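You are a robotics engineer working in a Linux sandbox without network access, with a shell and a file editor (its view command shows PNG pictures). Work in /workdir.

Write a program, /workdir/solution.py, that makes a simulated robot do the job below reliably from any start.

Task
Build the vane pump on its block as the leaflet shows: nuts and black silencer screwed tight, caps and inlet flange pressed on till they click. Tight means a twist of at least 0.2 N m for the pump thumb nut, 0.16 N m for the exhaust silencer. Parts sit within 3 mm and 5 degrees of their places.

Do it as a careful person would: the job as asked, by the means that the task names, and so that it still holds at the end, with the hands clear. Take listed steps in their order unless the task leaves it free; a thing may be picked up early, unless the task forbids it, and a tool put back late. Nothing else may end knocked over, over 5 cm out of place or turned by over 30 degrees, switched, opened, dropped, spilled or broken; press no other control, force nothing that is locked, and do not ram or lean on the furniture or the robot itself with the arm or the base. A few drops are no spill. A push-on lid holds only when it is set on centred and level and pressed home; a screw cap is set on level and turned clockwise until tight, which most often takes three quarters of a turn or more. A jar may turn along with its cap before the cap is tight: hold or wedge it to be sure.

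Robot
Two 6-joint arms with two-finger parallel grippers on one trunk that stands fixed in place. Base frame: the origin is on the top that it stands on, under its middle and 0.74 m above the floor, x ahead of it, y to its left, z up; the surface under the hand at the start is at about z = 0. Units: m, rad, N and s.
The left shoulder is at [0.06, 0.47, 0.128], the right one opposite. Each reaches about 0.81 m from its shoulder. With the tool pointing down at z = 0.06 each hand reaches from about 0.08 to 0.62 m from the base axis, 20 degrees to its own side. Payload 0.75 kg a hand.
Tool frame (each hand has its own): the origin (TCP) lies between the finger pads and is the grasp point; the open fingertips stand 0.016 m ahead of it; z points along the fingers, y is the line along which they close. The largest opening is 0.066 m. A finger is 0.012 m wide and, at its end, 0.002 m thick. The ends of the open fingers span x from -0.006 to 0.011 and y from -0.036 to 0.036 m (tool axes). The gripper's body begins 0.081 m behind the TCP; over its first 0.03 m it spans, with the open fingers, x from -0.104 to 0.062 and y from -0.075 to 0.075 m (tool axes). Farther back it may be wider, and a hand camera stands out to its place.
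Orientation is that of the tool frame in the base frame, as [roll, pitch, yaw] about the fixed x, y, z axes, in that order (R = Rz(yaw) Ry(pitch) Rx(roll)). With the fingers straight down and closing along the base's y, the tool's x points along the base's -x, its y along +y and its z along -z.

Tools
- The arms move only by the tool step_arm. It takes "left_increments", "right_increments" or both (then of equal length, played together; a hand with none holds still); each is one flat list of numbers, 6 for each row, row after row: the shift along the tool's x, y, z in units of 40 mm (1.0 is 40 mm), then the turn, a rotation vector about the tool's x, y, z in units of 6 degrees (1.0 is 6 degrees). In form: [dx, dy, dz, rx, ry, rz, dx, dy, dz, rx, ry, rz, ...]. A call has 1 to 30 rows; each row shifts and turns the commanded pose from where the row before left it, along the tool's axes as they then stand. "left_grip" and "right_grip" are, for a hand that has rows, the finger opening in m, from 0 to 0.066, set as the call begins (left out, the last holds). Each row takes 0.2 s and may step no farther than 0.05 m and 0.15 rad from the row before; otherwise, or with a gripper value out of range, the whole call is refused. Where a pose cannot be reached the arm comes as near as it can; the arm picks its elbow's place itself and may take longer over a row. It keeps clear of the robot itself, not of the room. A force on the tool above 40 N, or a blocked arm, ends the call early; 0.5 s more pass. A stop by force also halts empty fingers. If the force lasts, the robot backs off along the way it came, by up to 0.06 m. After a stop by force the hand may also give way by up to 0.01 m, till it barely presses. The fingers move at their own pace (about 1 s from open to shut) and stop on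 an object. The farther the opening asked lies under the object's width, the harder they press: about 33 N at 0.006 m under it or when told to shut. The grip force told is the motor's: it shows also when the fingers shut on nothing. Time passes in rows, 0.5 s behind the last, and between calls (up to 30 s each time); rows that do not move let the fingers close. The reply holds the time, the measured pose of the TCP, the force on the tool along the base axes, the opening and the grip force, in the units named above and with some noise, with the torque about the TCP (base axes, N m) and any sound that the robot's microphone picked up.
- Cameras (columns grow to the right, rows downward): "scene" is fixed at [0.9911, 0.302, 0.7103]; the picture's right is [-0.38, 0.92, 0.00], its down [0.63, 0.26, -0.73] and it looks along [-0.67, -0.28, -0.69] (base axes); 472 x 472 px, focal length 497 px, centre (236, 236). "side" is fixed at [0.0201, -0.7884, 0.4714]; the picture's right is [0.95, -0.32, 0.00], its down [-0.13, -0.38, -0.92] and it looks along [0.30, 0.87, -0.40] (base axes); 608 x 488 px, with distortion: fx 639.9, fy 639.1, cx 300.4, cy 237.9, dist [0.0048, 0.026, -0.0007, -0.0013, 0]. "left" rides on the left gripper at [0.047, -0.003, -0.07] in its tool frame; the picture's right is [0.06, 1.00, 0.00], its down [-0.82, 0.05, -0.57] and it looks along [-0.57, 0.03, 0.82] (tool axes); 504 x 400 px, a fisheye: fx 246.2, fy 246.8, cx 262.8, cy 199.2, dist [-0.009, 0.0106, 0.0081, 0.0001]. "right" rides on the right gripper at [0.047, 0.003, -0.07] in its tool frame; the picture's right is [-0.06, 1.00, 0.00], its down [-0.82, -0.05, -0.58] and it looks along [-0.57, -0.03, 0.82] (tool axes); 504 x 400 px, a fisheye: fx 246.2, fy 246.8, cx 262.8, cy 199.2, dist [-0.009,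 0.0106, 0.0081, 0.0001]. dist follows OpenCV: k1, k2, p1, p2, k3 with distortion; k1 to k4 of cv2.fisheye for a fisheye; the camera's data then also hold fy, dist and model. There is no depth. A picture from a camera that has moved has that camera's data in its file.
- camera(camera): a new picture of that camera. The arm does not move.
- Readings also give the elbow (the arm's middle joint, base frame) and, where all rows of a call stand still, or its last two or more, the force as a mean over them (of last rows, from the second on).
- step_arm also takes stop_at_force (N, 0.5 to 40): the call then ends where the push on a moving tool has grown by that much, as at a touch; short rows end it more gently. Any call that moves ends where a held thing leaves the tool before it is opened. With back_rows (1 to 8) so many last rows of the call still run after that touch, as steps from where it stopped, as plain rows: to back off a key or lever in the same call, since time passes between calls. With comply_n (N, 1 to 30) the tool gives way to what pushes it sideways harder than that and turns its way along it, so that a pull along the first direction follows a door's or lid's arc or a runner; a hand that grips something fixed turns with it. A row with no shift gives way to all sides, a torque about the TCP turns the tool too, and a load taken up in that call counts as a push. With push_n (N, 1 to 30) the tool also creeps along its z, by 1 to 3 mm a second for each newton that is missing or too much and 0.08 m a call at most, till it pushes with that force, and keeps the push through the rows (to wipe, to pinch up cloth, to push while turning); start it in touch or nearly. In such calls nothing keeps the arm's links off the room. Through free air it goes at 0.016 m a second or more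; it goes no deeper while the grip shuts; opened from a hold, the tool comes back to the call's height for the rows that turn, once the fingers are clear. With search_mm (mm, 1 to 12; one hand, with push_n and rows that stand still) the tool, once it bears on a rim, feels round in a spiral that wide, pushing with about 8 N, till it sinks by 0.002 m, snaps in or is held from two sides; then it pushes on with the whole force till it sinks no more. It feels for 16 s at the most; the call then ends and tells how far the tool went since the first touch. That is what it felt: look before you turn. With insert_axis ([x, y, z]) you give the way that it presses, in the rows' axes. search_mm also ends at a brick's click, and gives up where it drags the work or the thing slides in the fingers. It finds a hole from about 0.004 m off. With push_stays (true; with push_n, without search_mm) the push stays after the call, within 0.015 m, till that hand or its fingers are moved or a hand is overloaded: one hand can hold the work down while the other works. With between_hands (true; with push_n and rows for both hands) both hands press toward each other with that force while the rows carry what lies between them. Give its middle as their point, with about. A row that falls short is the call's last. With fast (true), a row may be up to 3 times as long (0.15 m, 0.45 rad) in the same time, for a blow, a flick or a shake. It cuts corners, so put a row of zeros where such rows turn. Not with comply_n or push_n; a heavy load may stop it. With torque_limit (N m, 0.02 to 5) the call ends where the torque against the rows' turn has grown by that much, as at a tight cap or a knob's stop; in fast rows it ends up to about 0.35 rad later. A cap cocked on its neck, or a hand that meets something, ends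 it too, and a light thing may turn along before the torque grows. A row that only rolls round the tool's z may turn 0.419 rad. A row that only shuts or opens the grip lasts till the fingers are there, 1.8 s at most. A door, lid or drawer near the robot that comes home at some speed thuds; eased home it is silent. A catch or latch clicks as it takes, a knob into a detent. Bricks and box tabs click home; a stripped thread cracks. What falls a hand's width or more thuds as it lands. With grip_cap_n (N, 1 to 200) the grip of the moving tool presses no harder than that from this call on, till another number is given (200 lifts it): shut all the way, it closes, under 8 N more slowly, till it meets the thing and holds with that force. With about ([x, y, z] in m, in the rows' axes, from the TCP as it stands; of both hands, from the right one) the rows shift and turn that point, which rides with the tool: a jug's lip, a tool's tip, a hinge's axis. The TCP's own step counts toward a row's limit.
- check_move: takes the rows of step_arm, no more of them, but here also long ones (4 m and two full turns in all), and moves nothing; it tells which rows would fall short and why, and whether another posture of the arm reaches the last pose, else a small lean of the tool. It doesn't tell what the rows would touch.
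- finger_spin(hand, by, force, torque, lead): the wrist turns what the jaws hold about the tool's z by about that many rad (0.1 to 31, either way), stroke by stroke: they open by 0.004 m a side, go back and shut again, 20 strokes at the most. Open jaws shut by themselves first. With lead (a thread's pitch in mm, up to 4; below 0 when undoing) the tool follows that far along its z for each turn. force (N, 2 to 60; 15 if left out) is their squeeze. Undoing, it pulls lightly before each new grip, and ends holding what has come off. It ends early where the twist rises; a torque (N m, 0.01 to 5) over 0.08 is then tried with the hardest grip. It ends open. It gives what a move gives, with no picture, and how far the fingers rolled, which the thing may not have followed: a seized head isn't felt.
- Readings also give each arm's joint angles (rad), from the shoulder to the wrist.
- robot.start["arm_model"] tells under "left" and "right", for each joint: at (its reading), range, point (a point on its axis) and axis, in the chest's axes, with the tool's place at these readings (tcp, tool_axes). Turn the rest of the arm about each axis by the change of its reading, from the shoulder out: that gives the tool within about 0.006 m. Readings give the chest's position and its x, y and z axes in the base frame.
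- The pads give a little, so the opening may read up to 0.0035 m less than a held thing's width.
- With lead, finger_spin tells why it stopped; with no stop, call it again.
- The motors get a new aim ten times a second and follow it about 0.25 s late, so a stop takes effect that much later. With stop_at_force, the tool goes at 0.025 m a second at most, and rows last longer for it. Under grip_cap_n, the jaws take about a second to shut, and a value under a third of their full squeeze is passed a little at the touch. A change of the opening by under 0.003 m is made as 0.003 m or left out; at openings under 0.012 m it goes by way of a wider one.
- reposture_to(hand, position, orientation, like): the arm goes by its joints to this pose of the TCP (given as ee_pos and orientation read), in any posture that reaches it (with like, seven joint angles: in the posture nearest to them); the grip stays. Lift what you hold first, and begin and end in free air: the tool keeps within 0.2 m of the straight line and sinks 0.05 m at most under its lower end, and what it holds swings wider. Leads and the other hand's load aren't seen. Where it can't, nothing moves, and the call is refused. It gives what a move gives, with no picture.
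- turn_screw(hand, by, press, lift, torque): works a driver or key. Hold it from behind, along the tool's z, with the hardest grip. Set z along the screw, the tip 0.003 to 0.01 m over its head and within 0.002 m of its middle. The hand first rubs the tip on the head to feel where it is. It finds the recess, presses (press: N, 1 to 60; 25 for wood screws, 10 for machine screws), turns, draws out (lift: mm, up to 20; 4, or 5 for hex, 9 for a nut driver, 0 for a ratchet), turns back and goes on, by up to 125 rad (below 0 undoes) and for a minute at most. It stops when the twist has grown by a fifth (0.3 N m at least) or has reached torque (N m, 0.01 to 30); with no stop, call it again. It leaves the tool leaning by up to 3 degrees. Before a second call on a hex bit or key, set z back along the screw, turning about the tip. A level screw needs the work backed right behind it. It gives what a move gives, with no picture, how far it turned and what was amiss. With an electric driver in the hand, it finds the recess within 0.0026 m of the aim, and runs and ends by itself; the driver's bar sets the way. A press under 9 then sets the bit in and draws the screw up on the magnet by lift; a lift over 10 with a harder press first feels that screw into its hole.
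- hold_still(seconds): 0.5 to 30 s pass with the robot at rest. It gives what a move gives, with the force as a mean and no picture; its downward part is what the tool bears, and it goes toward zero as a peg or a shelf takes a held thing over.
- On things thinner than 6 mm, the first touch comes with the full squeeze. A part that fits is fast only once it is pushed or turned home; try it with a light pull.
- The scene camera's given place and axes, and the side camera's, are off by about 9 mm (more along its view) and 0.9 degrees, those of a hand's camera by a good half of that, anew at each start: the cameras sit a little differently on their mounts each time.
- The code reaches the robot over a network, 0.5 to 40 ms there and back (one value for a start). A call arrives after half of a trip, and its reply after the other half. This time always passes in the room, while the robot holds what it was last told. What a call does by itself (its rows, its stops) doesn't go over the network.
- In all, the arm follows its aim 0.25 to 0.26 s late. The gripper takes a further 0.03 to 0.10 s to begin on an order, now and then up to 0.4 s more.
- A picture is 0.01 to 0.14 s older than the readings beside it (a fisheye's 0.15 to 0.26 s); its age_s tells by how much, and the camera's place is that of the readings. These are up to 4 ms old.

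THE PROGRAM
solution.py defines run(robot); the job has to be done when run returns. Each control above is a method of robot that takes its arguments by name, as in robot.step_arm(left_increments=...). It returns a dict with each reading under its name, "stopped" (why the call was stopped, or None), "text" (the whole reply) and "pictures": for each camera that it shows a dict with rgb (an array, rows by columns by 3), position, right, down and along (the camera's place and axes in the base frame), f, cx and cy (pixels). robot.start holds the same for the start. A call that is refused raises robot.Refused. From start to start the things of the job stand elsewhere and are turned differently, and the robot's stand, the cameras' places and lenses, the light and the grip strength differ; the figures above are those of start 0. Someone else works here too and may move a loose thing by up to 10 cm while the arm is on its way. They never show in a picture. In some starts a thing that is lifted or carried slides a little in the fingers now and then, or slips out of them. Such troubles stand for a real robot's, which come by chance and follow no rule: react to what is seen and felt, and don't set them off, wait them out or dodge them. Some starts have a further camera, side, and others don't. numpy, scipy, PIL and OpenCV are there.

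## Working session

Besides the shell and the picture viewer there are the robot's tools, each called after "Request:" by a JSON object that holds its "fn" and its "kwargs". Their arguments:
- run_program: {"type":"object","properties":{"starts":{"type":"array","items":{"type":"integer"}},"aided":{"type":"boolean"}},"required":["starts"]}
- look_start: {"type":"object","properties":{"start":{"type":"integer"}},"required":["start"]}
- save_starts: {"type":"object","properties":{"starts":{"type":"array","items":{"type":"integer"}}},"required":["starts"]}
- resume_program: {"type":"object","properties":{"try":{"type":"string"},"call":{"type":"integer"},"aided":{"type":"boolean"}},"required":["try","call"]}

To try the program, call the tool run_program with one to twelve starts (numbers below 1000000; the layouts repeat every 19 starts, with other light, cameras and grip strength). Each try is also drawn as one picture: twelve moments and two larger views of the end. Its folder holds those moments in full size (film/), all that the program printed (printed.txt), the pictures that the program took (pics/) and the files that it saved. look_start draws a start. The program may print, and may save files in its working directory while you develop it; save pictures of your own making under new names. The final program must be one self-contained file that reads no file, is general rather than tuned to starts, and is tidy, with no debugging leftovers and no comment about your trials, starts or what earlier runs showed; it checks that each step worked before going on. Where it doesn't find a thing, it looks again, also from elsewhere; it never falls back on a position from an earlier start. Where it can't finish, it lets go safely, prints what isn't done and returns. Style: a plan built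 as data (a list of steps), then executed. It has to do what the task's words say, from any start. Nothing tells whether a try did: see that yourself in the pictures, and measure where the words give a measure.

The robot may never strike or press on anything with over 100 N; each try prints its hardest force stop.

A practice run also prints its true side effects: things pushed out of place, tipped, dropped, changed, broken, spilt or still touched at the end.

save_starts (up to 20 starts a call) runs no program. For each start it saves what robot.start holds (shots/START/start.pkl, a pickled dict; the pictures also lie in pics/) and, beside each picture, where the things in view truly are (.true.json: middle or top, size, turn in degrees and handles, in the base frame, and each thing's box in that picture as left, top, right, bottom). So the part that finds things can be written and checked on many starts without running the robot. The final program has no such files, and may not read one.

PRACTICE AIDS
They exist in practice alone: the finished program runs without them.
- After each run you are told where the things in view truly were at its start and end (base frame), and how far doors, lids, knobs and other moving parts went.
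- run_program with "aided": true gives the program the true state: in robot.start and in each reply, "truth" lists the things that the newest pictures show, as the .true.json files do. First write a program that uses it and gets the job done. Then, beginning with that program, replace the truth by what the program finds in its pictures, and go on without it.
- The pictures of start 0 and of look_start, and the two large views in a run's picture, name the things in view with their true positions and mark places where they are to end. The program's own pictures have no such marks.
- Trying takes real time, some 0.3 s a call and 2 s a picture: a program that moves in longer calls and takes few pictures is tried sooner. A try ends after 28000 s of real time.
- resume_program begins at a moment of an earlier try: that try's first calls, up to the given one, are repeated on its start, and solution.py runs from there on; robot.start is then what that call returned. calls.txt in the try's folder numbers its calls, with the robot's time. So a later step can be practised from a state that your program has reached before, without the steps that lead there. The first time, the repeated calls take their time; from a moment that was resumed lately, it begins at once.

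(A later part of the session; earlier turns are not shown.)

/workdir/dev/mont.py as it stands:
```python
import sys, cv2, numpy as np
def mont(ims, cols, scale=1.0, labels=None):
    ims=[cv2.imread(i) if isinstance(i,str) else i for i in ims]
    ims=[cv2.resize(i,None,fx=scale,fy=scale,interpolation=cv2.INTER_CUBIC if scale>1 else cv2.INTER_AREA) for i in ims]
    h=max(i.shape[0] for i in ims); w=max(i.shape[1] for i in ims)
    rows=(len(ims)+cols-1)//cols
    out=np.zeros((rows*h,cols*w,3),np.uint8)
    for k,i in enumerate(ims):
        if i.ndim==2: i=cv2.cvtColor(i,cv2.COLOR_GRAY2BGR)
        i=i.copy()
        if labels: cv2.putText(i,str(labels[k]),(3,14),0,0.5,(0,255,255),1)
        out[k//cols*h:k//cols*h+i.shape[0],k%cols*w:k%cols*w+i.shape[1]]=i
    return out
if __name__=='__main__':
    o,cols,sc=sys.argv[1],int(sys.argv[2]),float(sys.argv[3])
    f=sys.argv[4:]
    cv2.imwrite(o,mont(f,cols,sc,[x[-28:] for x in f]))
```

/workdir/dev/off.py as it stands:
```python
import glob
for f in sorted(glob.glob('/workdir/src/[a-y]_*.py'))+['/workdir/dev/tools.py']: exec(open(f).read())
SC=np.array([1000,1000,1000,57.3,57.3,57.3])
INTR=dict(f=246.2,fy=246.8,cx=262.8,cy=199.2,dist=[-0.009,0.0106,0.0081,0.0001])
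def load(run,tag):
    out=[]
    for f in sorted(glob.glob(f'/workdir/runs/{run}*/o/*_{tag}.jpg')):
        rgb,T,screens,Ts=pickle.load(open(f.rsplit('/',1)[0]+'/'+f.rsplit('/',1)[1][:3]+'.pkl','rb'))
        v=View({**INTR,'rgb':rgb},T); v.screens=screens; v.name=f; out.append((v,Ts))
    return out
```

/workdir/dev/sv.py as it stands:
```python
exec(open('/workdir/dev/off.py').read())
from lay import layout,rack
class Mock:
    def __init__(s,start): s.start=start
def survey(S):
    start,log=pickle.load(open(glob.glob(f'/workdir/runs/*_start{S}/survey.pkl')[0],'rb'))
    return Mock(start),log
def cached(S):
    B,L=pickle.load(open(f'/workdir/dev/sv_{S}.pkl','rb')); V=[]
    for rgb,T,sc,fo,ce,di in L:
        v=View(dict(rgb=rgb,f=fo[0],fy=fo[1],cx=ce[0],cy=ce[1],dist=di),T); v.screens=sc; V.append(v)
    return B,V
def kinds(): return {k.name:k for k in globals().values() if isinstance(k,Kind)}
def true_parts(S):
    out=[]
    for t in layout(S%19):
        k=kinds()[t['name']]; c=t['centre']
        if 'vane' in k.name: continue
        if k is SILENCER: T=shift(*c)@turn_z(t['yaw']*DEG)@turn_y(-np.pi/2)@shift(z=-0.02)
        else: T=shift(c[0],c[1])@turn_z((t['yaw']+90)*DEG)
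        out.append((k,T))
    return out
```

```bash
cd /workdir && cat src/h_work.py src/i_fit.py dev/y0.py dev/dbg.py dev/build.py
```

```text
# ---------------------------------------------------------------- moving and looking

class Trouble(Exception):
    """Something went wrong that a new attempt may mend."""


class Moved(Trouble):
    """A part isn't where it was when the grasp was planned."""


PARKED = (0.3, 0.45, 0.3, 0, 0)
SURVEY = [(0.3, 0.42, 0.28, 0, 0), (0.36, 0.42, 0.28, 10, 30), (0.3, 0.17, 0.28, 0, 28), (0.28, 0.17, 0.27, 0, 0),
          (0.28, 0.14, 0.27, -45, 0), (0.24, 0.17, 0.28, -90, 25), (0.24, 0.22, 0.27, -90, 0),
          (0.25, 0.24, 0.28, -170, 10), (0.27, 0.33, 0.27, 160, 0), (0.3, 0.42, 0.28, -90, 0)]
CLOSE_UPS = [(45, 10), (0, 0), (0, 30), (-45, 10), (-90, 20), (-135, 10)]


def own_side(arm, x, y, z, yaw, pitch):
    """A pose given for the left hand, for either hand."""
    side = -arm.chain.sign
    return shift(x, side * y, z) @ lean(side * yaw, pitch)


def looking_at(arm, point, R, distance):
    """The pose of the tool, turned like R, whose camera has the point in plain view."""
    return shift(*(point - R[:3, :3] @ (arm.mount[:3, 3] + distance * np.array([-0.3, 0, 0.954])))) @ R


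def between(a, b):
    count = int(np.abs(b - a).max() / 0.06) + 1
    return [a + (b - a) * share for share in np.arange(1, count + 1) / count]


class Explorer:
    """Moves the arms clear of things, and learns from their cameras where everything is."""

    def __init__(self, robot):
        self.robot = robot
        self.arms = [Arm(robot, "left"), Arm(robot, "right")]
        self.bench = self.router = self.calibration = None
        self.held = None

    def go(self, arm, path, **options):
        if not arm.follow(path, **options):
            raise Trouble(f"the {arm.side} arm was stopped: {arm.reply['stopped']}")

    def move(self, arm, T, step=0.012, **options):
        self.go(arm, arm.line(T, step), **options)

    def clear(self, arm, path):
        """The least gap to other things along these joint angles."""
        least = Solid.FAR
        for q in path if self.bench else ():
            tool = arm.tool(q)
            least = min(least, self.router.room(arm, tool, arm.gap))
            if self.held:
                least = min(least, self.bench.room(self.held.kind.solid, tool @ self.held.T, self.held))
        return least

    def way(self, arm, T):
        """Joint angles that lead up from here, over and down to T."""
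        ways = []
        for height, by_home in ((CRUISE, 0), (0.24, 0), (0.3, 0), (CRUISE, 1), (0.3, 1)):
            ends = (arm.tool(), T)
            start, end = (in_reach(arm, at_height(E, height)) if E[2, 3] < height else E for E in ends)
            stops = [arm.joints(E) for E in (start, *[own_side(arm, *PARKED)] * by_home, end)]
            over = [q for a, b in zip(stops, stops[1:]) for q in between(a, b)]
            ways.append((self.clear(arm, over), column(arm, ends[0], start) + over + column(arm, T, end)[-2::-1]))
            if ways[-1][0] > 0.015:
                break
        return max(ways, key=lambda way: way[0])[1] + [arm.joints(T)]

    def park(self, arm):
        T = own_side(arm, *PARKED)
        if norm(arm.tool()[:3, 3] - T[:3, 3]) > 0.04:
            self.go(arm, self.way(arm, T), grip=FULL_GAP if arm.gap > 0.06 else None)

    def travel(self, arm, T, grip=None):
        """Bring the tool to T, with the other arm out of the way."""
        held, self.held = self.held, None
        self.park(self.arms[1 - self.arms.index(arm)])
        self.held = held
        self.go(arm, self.way(arm, T), grip=grip)

    def shoot(self, arm, T):
        self.travel(arm, T, FULL_GAP)
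        return arm, arm.q, arm.picture()

    def tour(self):
        return [self.shoot(arm, own_side(arm, *place)) for arm in self.arms for place in SURVEY]

    def close_ups(self):
        middle = apply(self.bench.block.T, (0, 0, 0.03))
        poses = [(arm, looking_at(arm, middle, lean(-arm.chain.sign * yaw, pitch), 0.24))
                 for arm in self.arms[::-1] for yaw, pitch in CLOSE_UPS]
        return [self.shoot(arm, T) for arm, T in poses
                if strain(arm, T) < 1 and self.router.room(arm, T, FULL_GAP) > 0.019]

    def find_block(self, shots):
        """A first calibration, from the pictures in which the block is plain to see."""
        sightings = []
        for arm, q, picture in shots:
            view = arm.view(picture, q)
            for _, T in Chart(view, (0.3, 0), 0.9, 0.004).matches(BLOCK.shape[:5], np.eye(4), 2 * np.pi, 2):
                fit = best_fit(view, BLOCK.shape, T, table_spread(T, 0.008, 0.012, 0.05, 0.05), 3)
                if fit.score > 0.45 and fit.share > 0.4:
                    sightings.append((arm, q, view, fit))
        best = max((fit for *_, fit in sightings), key=lambda fit: fit.support, default=None)
        sightings = [(*where, fit) for *where, fit in sightings
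                     if (np.abs(twist(inv(best.T) @ fit.T)) < [0.06] * 3 + [0.25] * 3).all()]
        if len({arm for arm, *_ in sightings}) < 2:
            raise Trouble("the block wasn't found")
        self.calibration = Calibration(self.arms, shift(*best.T[:2, 3]) @ turn_z(yaw_of(best.T)))
        self.calibration.solve(sightings, 8)

    def calibrate(self, shots):
        sightings = []
        for arm, q, picture in shots:
            view = arm.view(picture, q)
            fit = best_fit(view, BLOCK.shape, self.calibration.block, self.calibration.doubt(arm, q), 3, (8, 4, 2, 2))
            if fit.score > 0.45 and fit.share > 0.25:
                sightings.append((arm, q, view, fit))
        self.calibration.solve(sightings)
        self.bench = Bench(self.calibration.block)
        self.router = Router(self.bench, self.arms)
        views = [arm.view(picture, q) for arm, q, picture in shots]
        self.bench.find_leaflet(views)
        trace('calibrated',len(sightings),twist(self.calibration.block)*SC,[a.errors[:6]*57.3 for a in self.arms]) #DEV
        return views

    def survey(self):
        """Look over the whole table: calibrate the arms on the block, and find the parts."""
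        for arm in self.arms:
            arm.restart()
        shots = self.tour()
        for arm in self.arms:
            arm.find_mount([picture for owner, _, picture in shots if owner is arm][::4])
        self.find_block(shots)
        self.calibrate(shots)
        views = self.calibrate(shots + self.close_ups())
        for kind in SCATTERED:
            p=None #DEV
            self.bench.search(views, kind, kind.rests[:1])
        trace('found',[(p.kind.name,round(getattr(p,'score',0),2)) for p in self.bench.loose[4:]]) #DEV

    def look(self, arm):
        return arm.view(arm.picture())

    def refit(self, view, part, along):
        """Fit a part anew near where it was. Tells whether it is there."""
        seen = self.bench.screened(view, part.kind, part.T, part)
        turn = 12 * along if part.kind.period or abs(part.T[2, 2]) < 0.9 else 0.001
        fit = best_fit(seen, part.kind.shape, part.T, table_spread(part.T, along, 0.002, 0.008, turn), 5)
        trace('refit',part.kind.name,round(fit.score,2),round(fit.share,2),twist(inv(part.T)@fit.T)*SC,note('refit',seen,[(part.kind.shape,fit.T)])) #DEV
        if fit.score < 0.45 or abs(fit.T[2, 3] - part.T[2, 3]) > 0.005 or not tint_fits(seen, part.kind, fit.T):
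            return False
        part.T = fit.T
        return True

    def seek(self, kind, near=None, views=()):
        """Find a part of this kind: in the views at hand, then round about where it was, then anywhere."""
        def round_about():
            for arm in sorted(self.arms, key=lambda arm: norm(arm.chain.shoulder - near)) if near is not None else ():
                for yaw, pitch in ((0, 10), (-60, 15), (60, 15), (-120, 0), (180, 0), (0, 35)):
                    T = looking_at(arm, near * [1, 1, 0], lean(-arm.chain.sign * yaw, pitch), 0.28)
                    if strain(arm, T) < 1.5 and self.router.room(arm, T, FULL_GAP) > 0.019:
                        yield [self.shoot(arm, T)]
            yield self.tour() + self.close_ups()

        views = list(views)
        part = self.bench.search(views, kind, kind.rests[:1])
        for shots in round_about() if part is None else ():
            views = [arm.view(picture, q) for arm, q, picture in shots] + views
            part = self.bench.search(views, kind, kind.rests)
            if part:
                break
        if part is None:
            raise Trouble(f"no {kind.name} was found")
        trace('seek',kind.name,part.score,twist(part.T)*SC) #DEV
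        return part


# ---------------------------------------------------------------- handling the parts

NUDGES = [(0, 0), (0, 0), *[(r * MM * np.cos(a), r * MM * np.sin(a))
                            for r, count in ((1.2, 6), (2.2, 8)) for a in np.arange(count) * 2 * np.pi * 5 / count]]


class Fitter(Explorer):
    """Picks parts up and builds them in. A held part's pose is kept in the tool's frame."""

    def settle(self, arm, T, within, tries=3, about=np.eye(4)):
        """Move to T, and again while the point `about` ends too far off. Tells how far off it is."""
        for _ in range(tries):
            self.move(arm, T)
            miss = (arm.tool() @ about - T @ about)[:3, 3]
            if norm(miss * [1, 1, 0.5]) < within:
                break
        trace('settle',miss*1000) #DEV
        return miss

    def take(self, part, leg):
        """Look at a part twice on the way down to it, grip it and lift it."""
        arm, kind, planned = leg.arm, part.kind, part.T
        G = inv(planned) @ leg.take.tool
        clear = apply(planned, kind.solid.points)[:, 2].max() - apply(leg.take.tool, PAD[:3, 3])[2] + 0.018
        self.travel(arm, in_reach(arm, raised(leg.take.tool, clear + 0.04)), leg.take.gap)
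        for along in (0.004, 0.002):
            view = self.look(arm)
            if not self.refit(view, part, along):
                self.bench.loose.remove(part)
                self.seek(kind, planned[:3, 3], [view])
                raise Moved(f"the {kind.name} has been moved")
            change = twist(inv(planned) @ part.T)
            if norm(change[:3]) > 0.008 or norm(change[3:]) > 8 * DEG:
                raise Moved(f"the {kind.name} has been moved")
            if along > 0.003:
                self.move(arm, in_reach(arm, raised(part.T @ G, clear)))
        self.move(arm, raised(part.T @ G, 0.008), 0.008)
        if self.settle(arm, part.T @ G, 0.001)[2] > 0.005:
            raise Trouble(f"the fingers met something beside the {kind.name}")
        self.bench.loose.remove(part)
        self.held = Thing(kind, inv(arm.tool()) @ part.T)
        arm.shut()
        self.check_grip(arm)
        self.move(arm, in_reach(arm, raised(arm.tool(), 0.03)), 0.006)
        self.see_held(arm, self.look(arm))
        return inv(G)

    def check_grip(self, arm):
        trace('gap',arm.gap,arm.squeeze) #DEV
        if not -0.006 < arm.gap - self.held.kind.width < 0.003 or arm.gap < 0.0012:
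            raise Trouble(f"the {self.held.kind.name} isn't between the fingers")

    def see_held(self, arm, view):
        """Fit the held part anew; it may have slid between the pads or swung about them."""
        self.check_grip(arm)
        tool, kind = arm.tool(), self.held.kind
        to_own = adjoint(inv(self.held.T) @ PAD)
        doubt = to_own @ np.diag(np.array([0.003, 0.0015, 0.003, 0.03, 0.07, 0.03]) ** 2) @ to_own.T
        seen = self.bench.screened(view, kind, tool @ self.held.T)
        fit = best_fit(seen, kind.shape, tool @ self.held.T, doubt, 8, (14, 8, 4, 2, 2))
        trace('held',round(fit.score,2),round(fit.share,2),twist(inv(PAD)@inv(tool)@fit.T@inv(self.held.T)@PAD)*SC,note('held',seen,[(kind.shape,fit.T)])) #DEV
        if fit.score > 0.35:
            self.held.T = inv(tool) @ fit.T
        return fit.score

    def see_block(self, arm, view):
        """The block's pose as this arm finds it from here."""
        block = self.bench.block
        seen = self.bench.screened(view, BLOCK, block.T, block)
        if self.held:
            seen.screens = seen.screens + bodies(self.held.kind.shape, arm.tool() @ self.held.T)
        fit = fit_shape([seen], BLOCK.shape, block.T, self.calibration.doubt(arm, arm.q), (6, 4, 2, 2))
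        trace('block',round(fit.score,2),round(fit.support),twist(inv(block.T@shift(0.03,0,0.1))@fit.T@shift(0.03,0,0.1))*SC,note('block',seen,[(BLOCK.shape,fit.T)])) #DEV
        return fit.T if fit.score > 0.3 else block.T

    def sight(self, arm):
        view = self.look(arm)
        self.see_held(arm, view)
        return self.see_block(arm, view)

    def let_go(self, arm, gap):
        """Stop pushing, open the fingers and lift them clear. Gives the part as it was left."""
        arm.relax()
        part, self.held = Thing(self.held.kind, arm.tool() @ self.held.T), None
        arm.grip(gap)
        self.move(arm, raised(arm.tool(), 0.012), 0.004)
        self.move(arm, in_reach(arm, raised(arm.tool(), 0.04)))
        return part

    def set_down(self, leg, T):
        """Stand the held part on the table at T."""
        arm = leg.arm
        self.travel(arm, in_reach(arm, raised(T, 0.02) @ inv(self.held.T)))
        self.see_held(arm, self.look(arm))
        self.move(arm, raised(T, 0.006) @ inv(self.held.T))
        self.move(arm, raised(T, -0.003) @ inv(self.held.T), 0.003, relax=False)
        part = self.let_go(arm, leg.give.gap)
        part.T = shift(*(part.T - T)[:2, 3]) @ T
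        self.bench.loose.append(part)

    def bring(self, step):
        """Get the step's part into the hand that will build it in. Gives the leg and the part's end pose."""
        target = self.bench.block.T @ step.place
        for _ in range(8):
            parts = [part for part in self.bench.loose if part.kind is step.kind] or [self.seek(step.kind)]
            part = min(parts, key=lambda part: norm(part.T[:3, 3] - target[:3, 3]))
            legs = self.router.route(part, raised(target, step.drop), step.steepest)
            if legs is None:
                part, leg = self.router.aside(part)
                if leg is None:
                    raise Trouble(f"no hand can get at the {step.kind.name}")
                legs = [leg, None]
            trace('route',part.kind.name,[f"{l.arm.side} {slant(l.take.tool)/DEG:.0f}/{slant(l.give.tool)/DEG:.0f} ({l.take.cost:.1f},{l.give.cost:.1f}) {l.target[:2,3]}" for l in legs if l]) #DEV
            try:
                in_hand = self.take(part, legs[0])
            except Moved:
                trace('MOVED') #DEV
                continue
            if len(legs) == 1:
                return legs[0], legs[0].give.tool @ in_hand
            self.set_down(legs[0], legs[0].give.tool @ in_hand)
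        raise Trouble(f"the {step.kind.name} couldn't be brought")

    def lower(self, arm, T, bottom):
        """Lower the held part along the upright through T. Tells at what height it ends."""
        goal = z = (arm.tool() @ self.held.T)[2, 3]
        while goal > bottom - 0.006 and z - goal < 0.005:
            goal = max(goal - 0.009, bottom - 0.006)
            self.move(arm, at_height(T, goal) @ inv(self.held.T), 0.003, relax=False)
            z = (arm.tool() @ self.held.T)[2, 3]
            trace('lower',round(goal*1000),(arm.tool()@self.held.T-at_height(T,goal))[:3,3]*1000,arm.force) #DEV
        return z

    def insert(self, arm, step, end):
        """Lower the held part to its end pose, lifting it a little and shifting it when it catches."""
        place = inv(self.bench.block.T) @ end
        self.travel(arm, in_reach(arm, at_height(end, step.entry + 0.016) @ inv(self.held.T)))
        block, hover = self.sight(arm), step.entry + 0.005
        self.settle(arm, block @ at_height(place, hover) @ inv(self.held.T), 0.001, 2, self.held.T)
        for nudge in NUDGES:
            block = self.sight(arm)
            T = block @ shift(*nudge) @ place
            self.settle(arm, block @ shift(*nudge) @ at_height(place, hover) @ inv(self.held.T), 0.0008, 2, self.held.T)
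            self.lower(arm, T, T[2, 3])
            block = self.sight(arm)
            now = inv(block) @ arm.tool() @ self.held.T
            trace('inserted',twist(inv(place)@now)*SC) #DEV
            if now[2, 3] - place[2, 3] < 0.0025:
                return block
            hover = now[2, 3] + 0.005
            self.move(arm, block @ at_height(place, hover) @ inv(self.held.T), 0.003)
        raise Trouble(f"the {step.kind.name} won't go in")

    def sits(self, arm, step):
        """The step's part as seen in its place, or None."""
        view = self.look(arm)
        block = self.see_block(arm, view)
        T = block @ step.place
        seen = self.bench.screened(view, step.kind, T)
        fit = best_fit(seen, step.kind.shape, T, np.diag(np.r_[0.001, 0.001, 0.003, 0.02, 0.02, 0.04] ** 2), 4, (8, 4, 2, 2))
        off = twist(inv(T) @ fit.T)
        trace('sits',round(fit.score,2),round(fit.share,2),off*SC,note('sits',seen,[(step.kind.shape,fit.T)])) #DEV
        return Thing(step.kind, self.bench.block.T @ step.place)

    def stack(self, step):
        leg, end = self.bring(step)
        self.insert(leg.arm, step, end)
        self.let_go(leg.arm, leg.give.gap)
        self.bench.built.append(self.sits(leg.arm, step))


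Step = namedtuple("Step", "action kind place entry drop steepest")
def step(action,kind,x,y,z,entry,drop=0,steepest=40): return Step(action,kind,shift(x*MM,y*MM,z*MM),entry*MM,drop*MM,steepest)
PLAN=[step(Fitter.stack,TALL_ROTOR,PAD_X,6,34,SHAFT_TOP),step(Fitter.stack,TALL_STATOR,PAD_X,0,34,SHAFT_TOP),
 step(Fitter.stack,BROWN_VANE,PAD_X+14.6,6,34,64,13,20),step(Fitter.stack,BROWN_VANE,PAD_X-14.6,6,34,64,13,20),
 step(Fitter.stack,DIVIDING_PLATE,PAD_X,0,64,SHAFT_TOP),step(Fitter.stack,SHORT_ROTOR,PAD_X,6,74,SHAFT_TOP),step(Fitter.stack,SHORT_STATOR,PAD_X,0,74,SHAFT_TOP),
 step(Fitter.stack,BLACK_VANE,PAD_X+14.6,6,74,94,13,20),step(Fitter.stack,BLACK_VANE,PAD_X-14.6,6,74,94,13,20),step(Fitter.stack,END_PLATE,PAD_X,0,94,SHAFT_TOP)]
def run(robot):
    robot=ROBOT[0]=Counting(robot); F=Fitter(robot); F.survey(); checkpoint(F,robot)
    for s in PLAN:
        print('=====',s.kind.name); s.action(F,s); checkpoint(F,robot)


import pickle,time,os
np.set_printoptions(precision=2,suppress=True,linewidth=170)
SC=np.array([1000,1000,1000,57.3,57.3,57.3])
COUNT=[0]
def overlay(view,items,scale=2):
    im=cv2.resize(view.rgb[:,:,::-1],None,fx=scale,fy=scale,interpolation=cv2.INTER_CUBIC)
    for k,(shape,T) in enumerate(items):
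        pts,tg,piece,w,seen=visible_edges(shape,apply(inv(T),view.T[:3,3]))
        P=apply(T,pts[seen]); P=P[view.sees(P)]
        for u in (view.project(P)+0.5)*scale-0.5: cv2.circle(im,(int(u[0]*16),int(u[1]*16)),8,[(0,0,255),(0,255,0),(255,0,255),(255,255,0)][k%4],-1,cv2.LINE_AA,4)
    return im
def note(tag,view,items=()):
    COUNT[0]+=1; os.makedirs('o',exist_ok=True)
    cv2.imwrite(f'o/{COUNT[0]:03d}_{tag.replace(" ","_")}.jpg',overlay(view,items),[1,88])
    pickle.dump((view.rgb,view.T,view.screens,[T for _,T in items]),open(f'o/{COUNT[0]:03d}.pkl','wb'))
    return COUNT[0]
class Counting:
    def __init__(s,robot): s.r=robot; s.n=0; s.start=robot.start; s.Refused=robot.Refused
    def __getattr__(s,name):
        if name.startswith('__'): raise AttributeError(name)
        f=getattr(s.r,name)
        def call(*a,**k):
            s.n+=1; return f(*a,**k)
        return call
class Keep(pickle.Pickler):
    def persistent_id(s,o):
        if isinstance(o,Counting): return ('robot',)
        if isinstance(o,type) and globals().get(o.__name__) is o: return ('global',o.__name__)
        if isinstance(o,Kind):
            for k,v in globals().items():
                if v is o: return ('global',k)
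def checkpoint(state,robot):
    os.makedirs('ck',exist_ok=True); [setattr(a,'reply',{'stopped':None}) for a in state.arms]; Keep(open(f'ck/{robot.n}.pkl','wb')).dump(state); print('CHECKPOINT',robot.n)
def restore(robot,run,n):
    import glob
    class Load(pickle.Unpickler):
        def persistent_load(s,p): return robot if p[0]=='robot' else globals()[p[1]]
    robot.n=n
    return Load(open(glob.glob(f'/workdir/runs/{run}*/ck/{n}.pkl')[0],'rb')).load()
ROBOT=[None]
def trace(*a): print(f'[{ROBOT[0].n if ROBOT[0] else 0}]',*[str(x).replace('np.float64','').replace('array','') for x in a])
import sys,glob,re
files=sys.argv[1].split(',')
out=''
for f in files:
    f=f if '/' in f else glob.glob(f'/workdir/src/{f}_*.py')[0]
    out+=open(f).read()
if len(sys.argv)>2:
    out=''.join(l for l in out.splitlines(True) if not l.rstrip().endswith('#DEV'))
open('/workdir/solution.py','w').write(out)
compile(out,'solution.py','exec')
print(len(out.splitlines()),'lines')
```

View /workdir/start0/pics/000_scene.png

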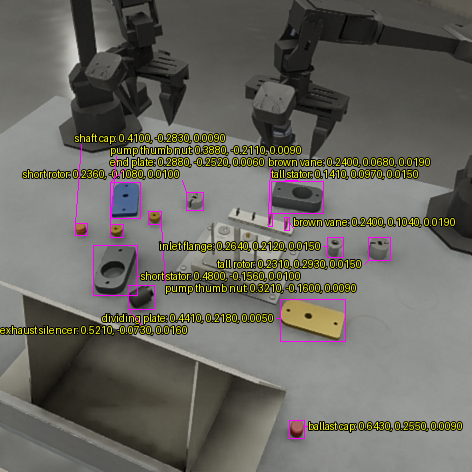

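View /workdir/start0/pics/000_side.png

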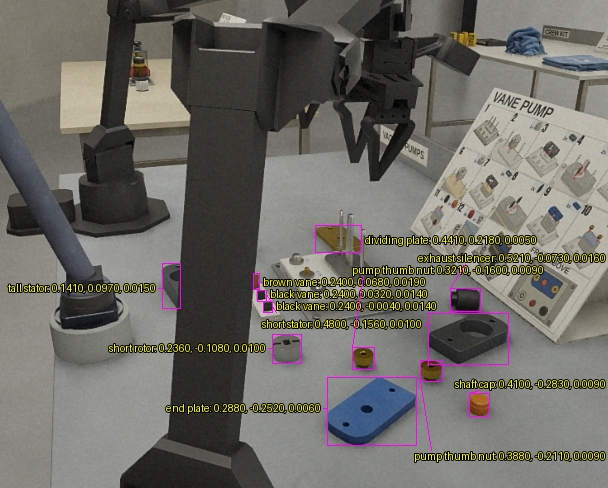

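```bash
cd /workdir && ls runs | tail -20; ls runs/020_start0; tail -60 runs/020_start0/printed.txt; cat dev/y1.py; cat dev/so.py; ls v
```

```text
018_start103
018_start104
018_start105
018_start106
018_start107
018_start108
018_start109
019_start110
019_start111
019_start112
019_start113
019_start114
019_start115
019_start116
019_start117
019_start118
020_start0
020_start11
021_start11
022_start0
calls.txt
ck
film
film.png
o
pics
printed.txt
solution.py
[155] settle [2.78 0.61 8.78]
[156] gap 0.0029 33.5
[156] held 0.74 0.52 [ 0.3  -0.19 -0.42  1.92  0.12  0.35] 28
[156] block 0.49 48 [ 1.08 -0.31  1.1   0.28 -0.65 -0.02] 29
[158] settle [4.25 0.2  7.14]
[159] lower 68 [4.4  0.68 7.89] [ 0.5  3.6 10.2]
[160] gap 0.0029 33.3
[160] held 0.62 0.45 [-1.49  0.14 -2.62  1.19  3.13  0.92] 30
[160] block 0.5 49 [ 2.09 -0.54  0.66  0.36 -0.45  0.08] 31
[160] inserted [-3.83 -1.52 31.46 -0.37  4.21 -0.38]
[162] gap 0.0029 33.4
[162] held 0.85 0.48 [ 1.01 -0.13 -0.48 -1.52  4.67  0.68] 32
[162] block 0.59 60 [ 2.13 -0.65  0.4   0.27 -0.48  0.17] 33
[164] settle [ 0.45 -0.31 -1.11]
[165] lower 74 [0.93 0.67 3.72] [ 24.7 -23.2   7.4]
[166] lower 65 [2.48 0.85 1.58] [-6.9  9.8  5.6]
[167] lower 56 [2.5  0.86 9.53] [ 14.8 -10.9  21.1]
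[168] gap 0.0029 32.3
[168] held 0.84 0.39 [-2.31  0.23 -0.7  -0.3  -1.08  0.38] 34
[168] block 0.61 54 [ 2.65 -0.41  0.42  0.35 -0.26  0.14] 35
[168] inserted [ 0.31 -0.21 18.9   1.09 -0.28  0.02]
[170] gap 0.0029 32.6
[170] held 0.78 0.26 [ 2.06 -0.27  0.98 -1.24  0.64  0.16] 36
[170] block 0.57 53 [ 2.75 -0.09  0.68  0.12 -0.33  0.09] 37
[172] settle [-0.29  1.   -1.54]
[173] lower 61 [ 0.88  1.19 -0.25] [ 15.2 -12.4  16. ]
[174] lower 52 [0.66 0.76 6.89] [ 18.1 -14.4  20.1]
[175] gap 0.003 33.4
[175] held 0.93 0.2 [-0.03 -0.17  0.05  0.26 -0.31 -0.09] 38
[175] block 0.61 49 [ 2.71  0.21  0.23 -0.08 -0.1   0.03] 39
[175] inserted [-1.94 -0.93 11.71 -0.12  0.18  0.37]
[177] gap 0.0029 32.3
[177] held 0.91 0.2 [-0.02  0.02 -0.02  0.11 -0.1  -0.01] 40
[177] block 0.59 48 [ 2.79  0.13  0.44  0.09 -0.17  0.15] 41
[179] settle [1.61 1.36 0.58]
[180] lower 56 [1.95 1.06 8.51] [ 24.8 -20.6   8.5]
[181] gap 0.0029 32.7
[181] held 0.81 0.26 [-0.15 -0.01 -0.06  0.78 -0.89 -0.14] 42
[181] block 0.61 54 [ 2.81  0.03  0.5   0.04 -0.33  0.09] 43
[181] inserted [-1.96 -0.51 16.72 -0.33 -0.56  0.23]
Traceback (most recent call last):
  File "solution.py", line 1569, in run
    print('=====',s.kind.name); s.action(F,s); checkpoint(F,robot)
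                                ~~~~~~~~^^^^^
  File "solution.py", line 1512, in stack
    self.insert(leg.arm, step, end)
    ~~~~~~~~~~~^^^^^^^^^^^^^^^^^^^^
  File "solution.py", line 1496, in insert
    self.move(arm, block @ at_height(place, hover) @ inv(self.held.T), 0.003)
    ~~~~~~~~~^^^^^^^^^^^^^^^^^^^^^^^^^^^^^^^^^^^^^^^^^^^^^^^^^^^^^^^^^^^^^^^^
  File "solution.py", line 1211, in move
    self.go(arm, arm.line(T, step), **options)
    ~~~~~~~^^^^^^^^^^^^^^^^^^^^^^^^^^^^^^^^^^^
  File "solution.py", line 1208, in go
    raise Trouble(f"the {arm.side} arm was stopped: {arm.reply['stopped']}")
<run_path>.Trouble: the left arm was stopped: stopped in row 6 (left hand): the force on the tool passed its limit at 40 N (the readings are from after the stop); the commanded pose is now the measured one
def run(robot):
    import time
    robot=ROBOT[0]=Counting(robot); a=Arm(robot,'left'); b=Arm(robot,'right'); a.restart(); b.restart()
    for x in (a,b): x.follow(between(x.q,x.joints(own_side(x,*PARKED))))
    a.follow(between(a.q,a.joints(shift(0.25,0.2,0.25)@lean(0))))
    rng=np.random.default_rng(0); bench=Bench(shift(2,0,0)); out=[]; t=time.time()
    while len(out)<500:
        c=(0,0) if len(out)%2 else (0.06,0.47); r=rng.uniform(0.07,0.17) if len(out)%2 else rng.uniform(0.12,0.24); an=rng.uniform(-1.2,2.0) if len(out)%2 else rng.uniform(-2.0,0.6)
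        T=shift(c[0]+r*np.cos(an),c[1]+r*np.sin(an),rng.uniform(0.018,0.06))@lean(rng.uniform(-180,180),rng.uniform(-35,45))
        gap=rng.choice([0.013,0.04,0.066])
        if not a.reaches(T) or abs(a.joints(T)[5])>2.6 or bench.room(hand(round(gap*1000)),T)<-0.01: continue
        way=between(a.q,a.joints(T)); n=len(way); way=[way[n//3],way[2*n//3],way[-1]]; P=a.chain.tool(a.aim); rows=[]
        for q in way:
            N=a.chain.tool(q); rows+=list(twist(inv(P)@N)/np.r_[[0.04]*3,[6*DEG]*3]); P=N
        try: r=robot.check_move(left_increments=[float(x) for x in rows])
        except robot.Refused as e: print(e); continue
        out.append((T,r['text'],{k:v for k,v in r.items() if k not in('text','truth','pictures')}))
    print(time.time()-t); pickle.dump(out,open('cm.pkl','wb'))
import cv2,sys,glob
sys.path.insert(0,'/workdir/dev')
from mont import mont
run,sel,cols,sc=sys.argv[1],sys.argv[2],int(sys.argv[3]),float(sys.argv[4])
run=glob.glob(f'/workdir/runs/{run}*')[0]
idx=eval(f'list(range(1000))[{sel}]') if ':' in sel else eval(f'[{sel}]')
crop=eval(sys.argv[5]) if len(sys.argv)>5 else None
fs=[f for i in idx for f in glob.glob(f'{run}/o/{i:03d}_*.jpg')]
ims=[cv2.imread(f) for f in fs]
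if crop: ims=[i[2*crop[1]:2*crop[3],2*crop[0]:2*crop[2]] for i in ims]
cv2.imwrite('/workdir/v/a.png',mont([i.copy() for i in ims],cols,sc,[f.split('/')[-1][:-4] for f in fs]))
a.png
b.png
```

```bash
cd /workdir && sed -n 160,185p runs/020_start0/calls.txt | cut -c1-260; cat dev/cm.py | head -30; cat dev/r1.py; cat dev/par.sh; python3 - <<'E'
import pickle
o=pickle.load(open('/workdir/runs/022_start0/cm.pkl','rb'))
for T,t,k in o[:3]+[x for x in o if 'short' in x[1]][:3]: print(t[:500],list(k)[:6],'\n')
E
```

```text
160 369.6 s camera
161 371.8 s step_arm
162 371.8 s camera
163 373.9 s step_arm
164 375.6 s step_arm
165 377.1 s step_arm
166 379.0 s step_arm
167 380.3 s step_arm
168 380.3 s camera
169 382.4 s step_arm
170 382.4 s camera
171 384.3 s step_arm
172 386.0 s step_arm
173 387.5 s step_arm
174 388.6 s step_arm
175 388.6 s camera
176 390.9 s step_arm
177 390.9 s camera
178 392.8 s step_arm
179 394.5 s step_arm
180 396.0 s step_arm
181 396.0 s camera
182 397.7 s step_arm
exec(open('/workdir/dev/off.py').read())
import re,collections
D=pickle.load(open(glob.glob('runs/022*/cm.pkl')[0],'rb'))
print(collections.Counter(re.sub(r'-?[\d.]+','#',t)[:150] for T,t,r in D).most_common(8)); print(D[0][2],[r for T,t,r in D if 'short' in t][:1])
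Solid.FAR=0.1
b=Bench(shift(2,0,0))
for k,name in ((1,'trunk'),(0,'base')):
    R=[(b.room(hand(66),T)*1000,bool(re.search(r'short: row [\d, ]*3',t))) for T,t,r in D[k::2]]
    print(name,[(lo,sum(f for d,f in R if lo<=d<lo+5),sum(1 for d,f in R if lo<=d<lo+5)) for lo in range(-15,70,5)])
exec(open('/workdir/dev/sv.py').read())
import time
def at(x,y,z): return shift(x*MM,y*MM,z*MM)
STEPS=[(TALL_ROTOR,at(PAD_X,6,34),45),(TALL_STATOR,at(PAD_X,0,34),45),(BROWN_VANE,at(PAD_X+14.6,6,43),20),(BROWN_VANE,at(PAD_X-14.6,6,43),20),(DIVIDING_PLATE,at(PAD_X,0,64),45),
(SHORT_ROTOR,at(PAD_X,6,74),45),(SHORT_STATOR,at(PAD_X,0,74),45),(BLACK_VANE,at(PAD_X+14.6,6,83),20),(BLACK_VANE,at(PAD_X-14.6,6,83),20),(END_PLATE,at(PAD_X,0,94),45),
(NUT,at(PAD_X,42,106),8),(NUT,at(PAD_X,-42,106),8),(SILENCER,at(PORT_X,-PORT_Y,PORT_FOOT),8),(SHAFT_CAP,at(PAD_X,6,106),16),(BALLAST_CAP,at(PORT_X,0,PORT_FOOT),16),(FLANGE,at(PORT_X,PORT_Y,PORT_FOOT),16)]
def bench_of(S):
    K=kinds(); B,V=cached(S); L=[Thing(K[n],T) for n,T in pickle.load(open(f'/workdir/dev/bench_{S}.pkl','rb'))]
    b=Bench(B); b.fixtures=L[:5]; b.loose=L[5:]; return b
def show(l): return f"{l.arm.side[0]}{slant(l.take.tool)/DEG:.0f}/{slant(l.give.tool)/DEG:.0f}({l.take.cost:.1f},{l.give.cost:.1f})"
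if __name__=='__main__':
 for S in map(int,sys.argv[1:]):
    r,log=survey(S); arms=[Arm(r,s) for s in ('left','right')]; b=bench_of(S); R=Router(b,arms); out=[]; t=time.time()
    for k,place,st in STEPS:
        T=b.block.T@place; p=min((p for p in b.loose if p.kind is k),key=lambda p:norm(p.T[:3,3]-T[:3,3]))
        legs=R.route(p,T,st); pre=''
        if legs is None:
            o,l=R.aside(p)
            if o: o.T=l.target; pre='ASIDE '+o.kind.name; legs=R.route(p,T,st)
        if not legs or len(legs)>1 or pre or legs[0].take.cost+legs[0].give.cost>1.5: out.append(k.name.split()[0][:2]+k.name.split()[-1][:3]+':'+pre+('>'.join(map(show,legs)) if legs else 'NONE'))
        b.loose.remove(p); p.T=T@shift(z=-0.009*('vane' in k.name)); b.built.append(p)
    print(S%19,round(time.time()-t),' '.join(out),flush=True)
#!/bin/bash
export OMP_NUM_THREADS=1 OPENBLAS_NUM_THREADS=1
python3 $1 100 101 102 103 104 105 106 107 108 109 > /tmp/a.txt 2>&1 &
python3 $1 110 111 112 113 114 115 116 117 118 > /tmp/b.txt 2>&1; wait; cat /tmp/a.txt /tmp/b.txt
every row is in reach ['stopped', 'every row is in reach'] 

every row is in reach ['stopped', 'every row is in reach'] 

every row is in reach ['stopped', 'every row is in reach'] 

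left hand would fall short: row 3 (row 3: the arm would meet the robot's body; short by 0.013 m and 0.087 rad; no clear posture reaches the last pose from here) ['stopped', 'left hand would fall short'] 

left hand would fall short: row 3 (row 3: the arm would meet the robot's body; short by 0.049 m and 0.175 rad; another posture of the arm reaches the last pose) ['stopped', 'left hand would fall short'] 

left hand would fall short: row 3 (row 3: the arm would meet the robot's body; short by 0.005 m and 0.035 rad; no clear posture reaches the last pose from here; it does with the tool turned by [-0.017, 0.227, -0.122] rad about the base axes) ['stopped', 'left hand would fall short'] 
```

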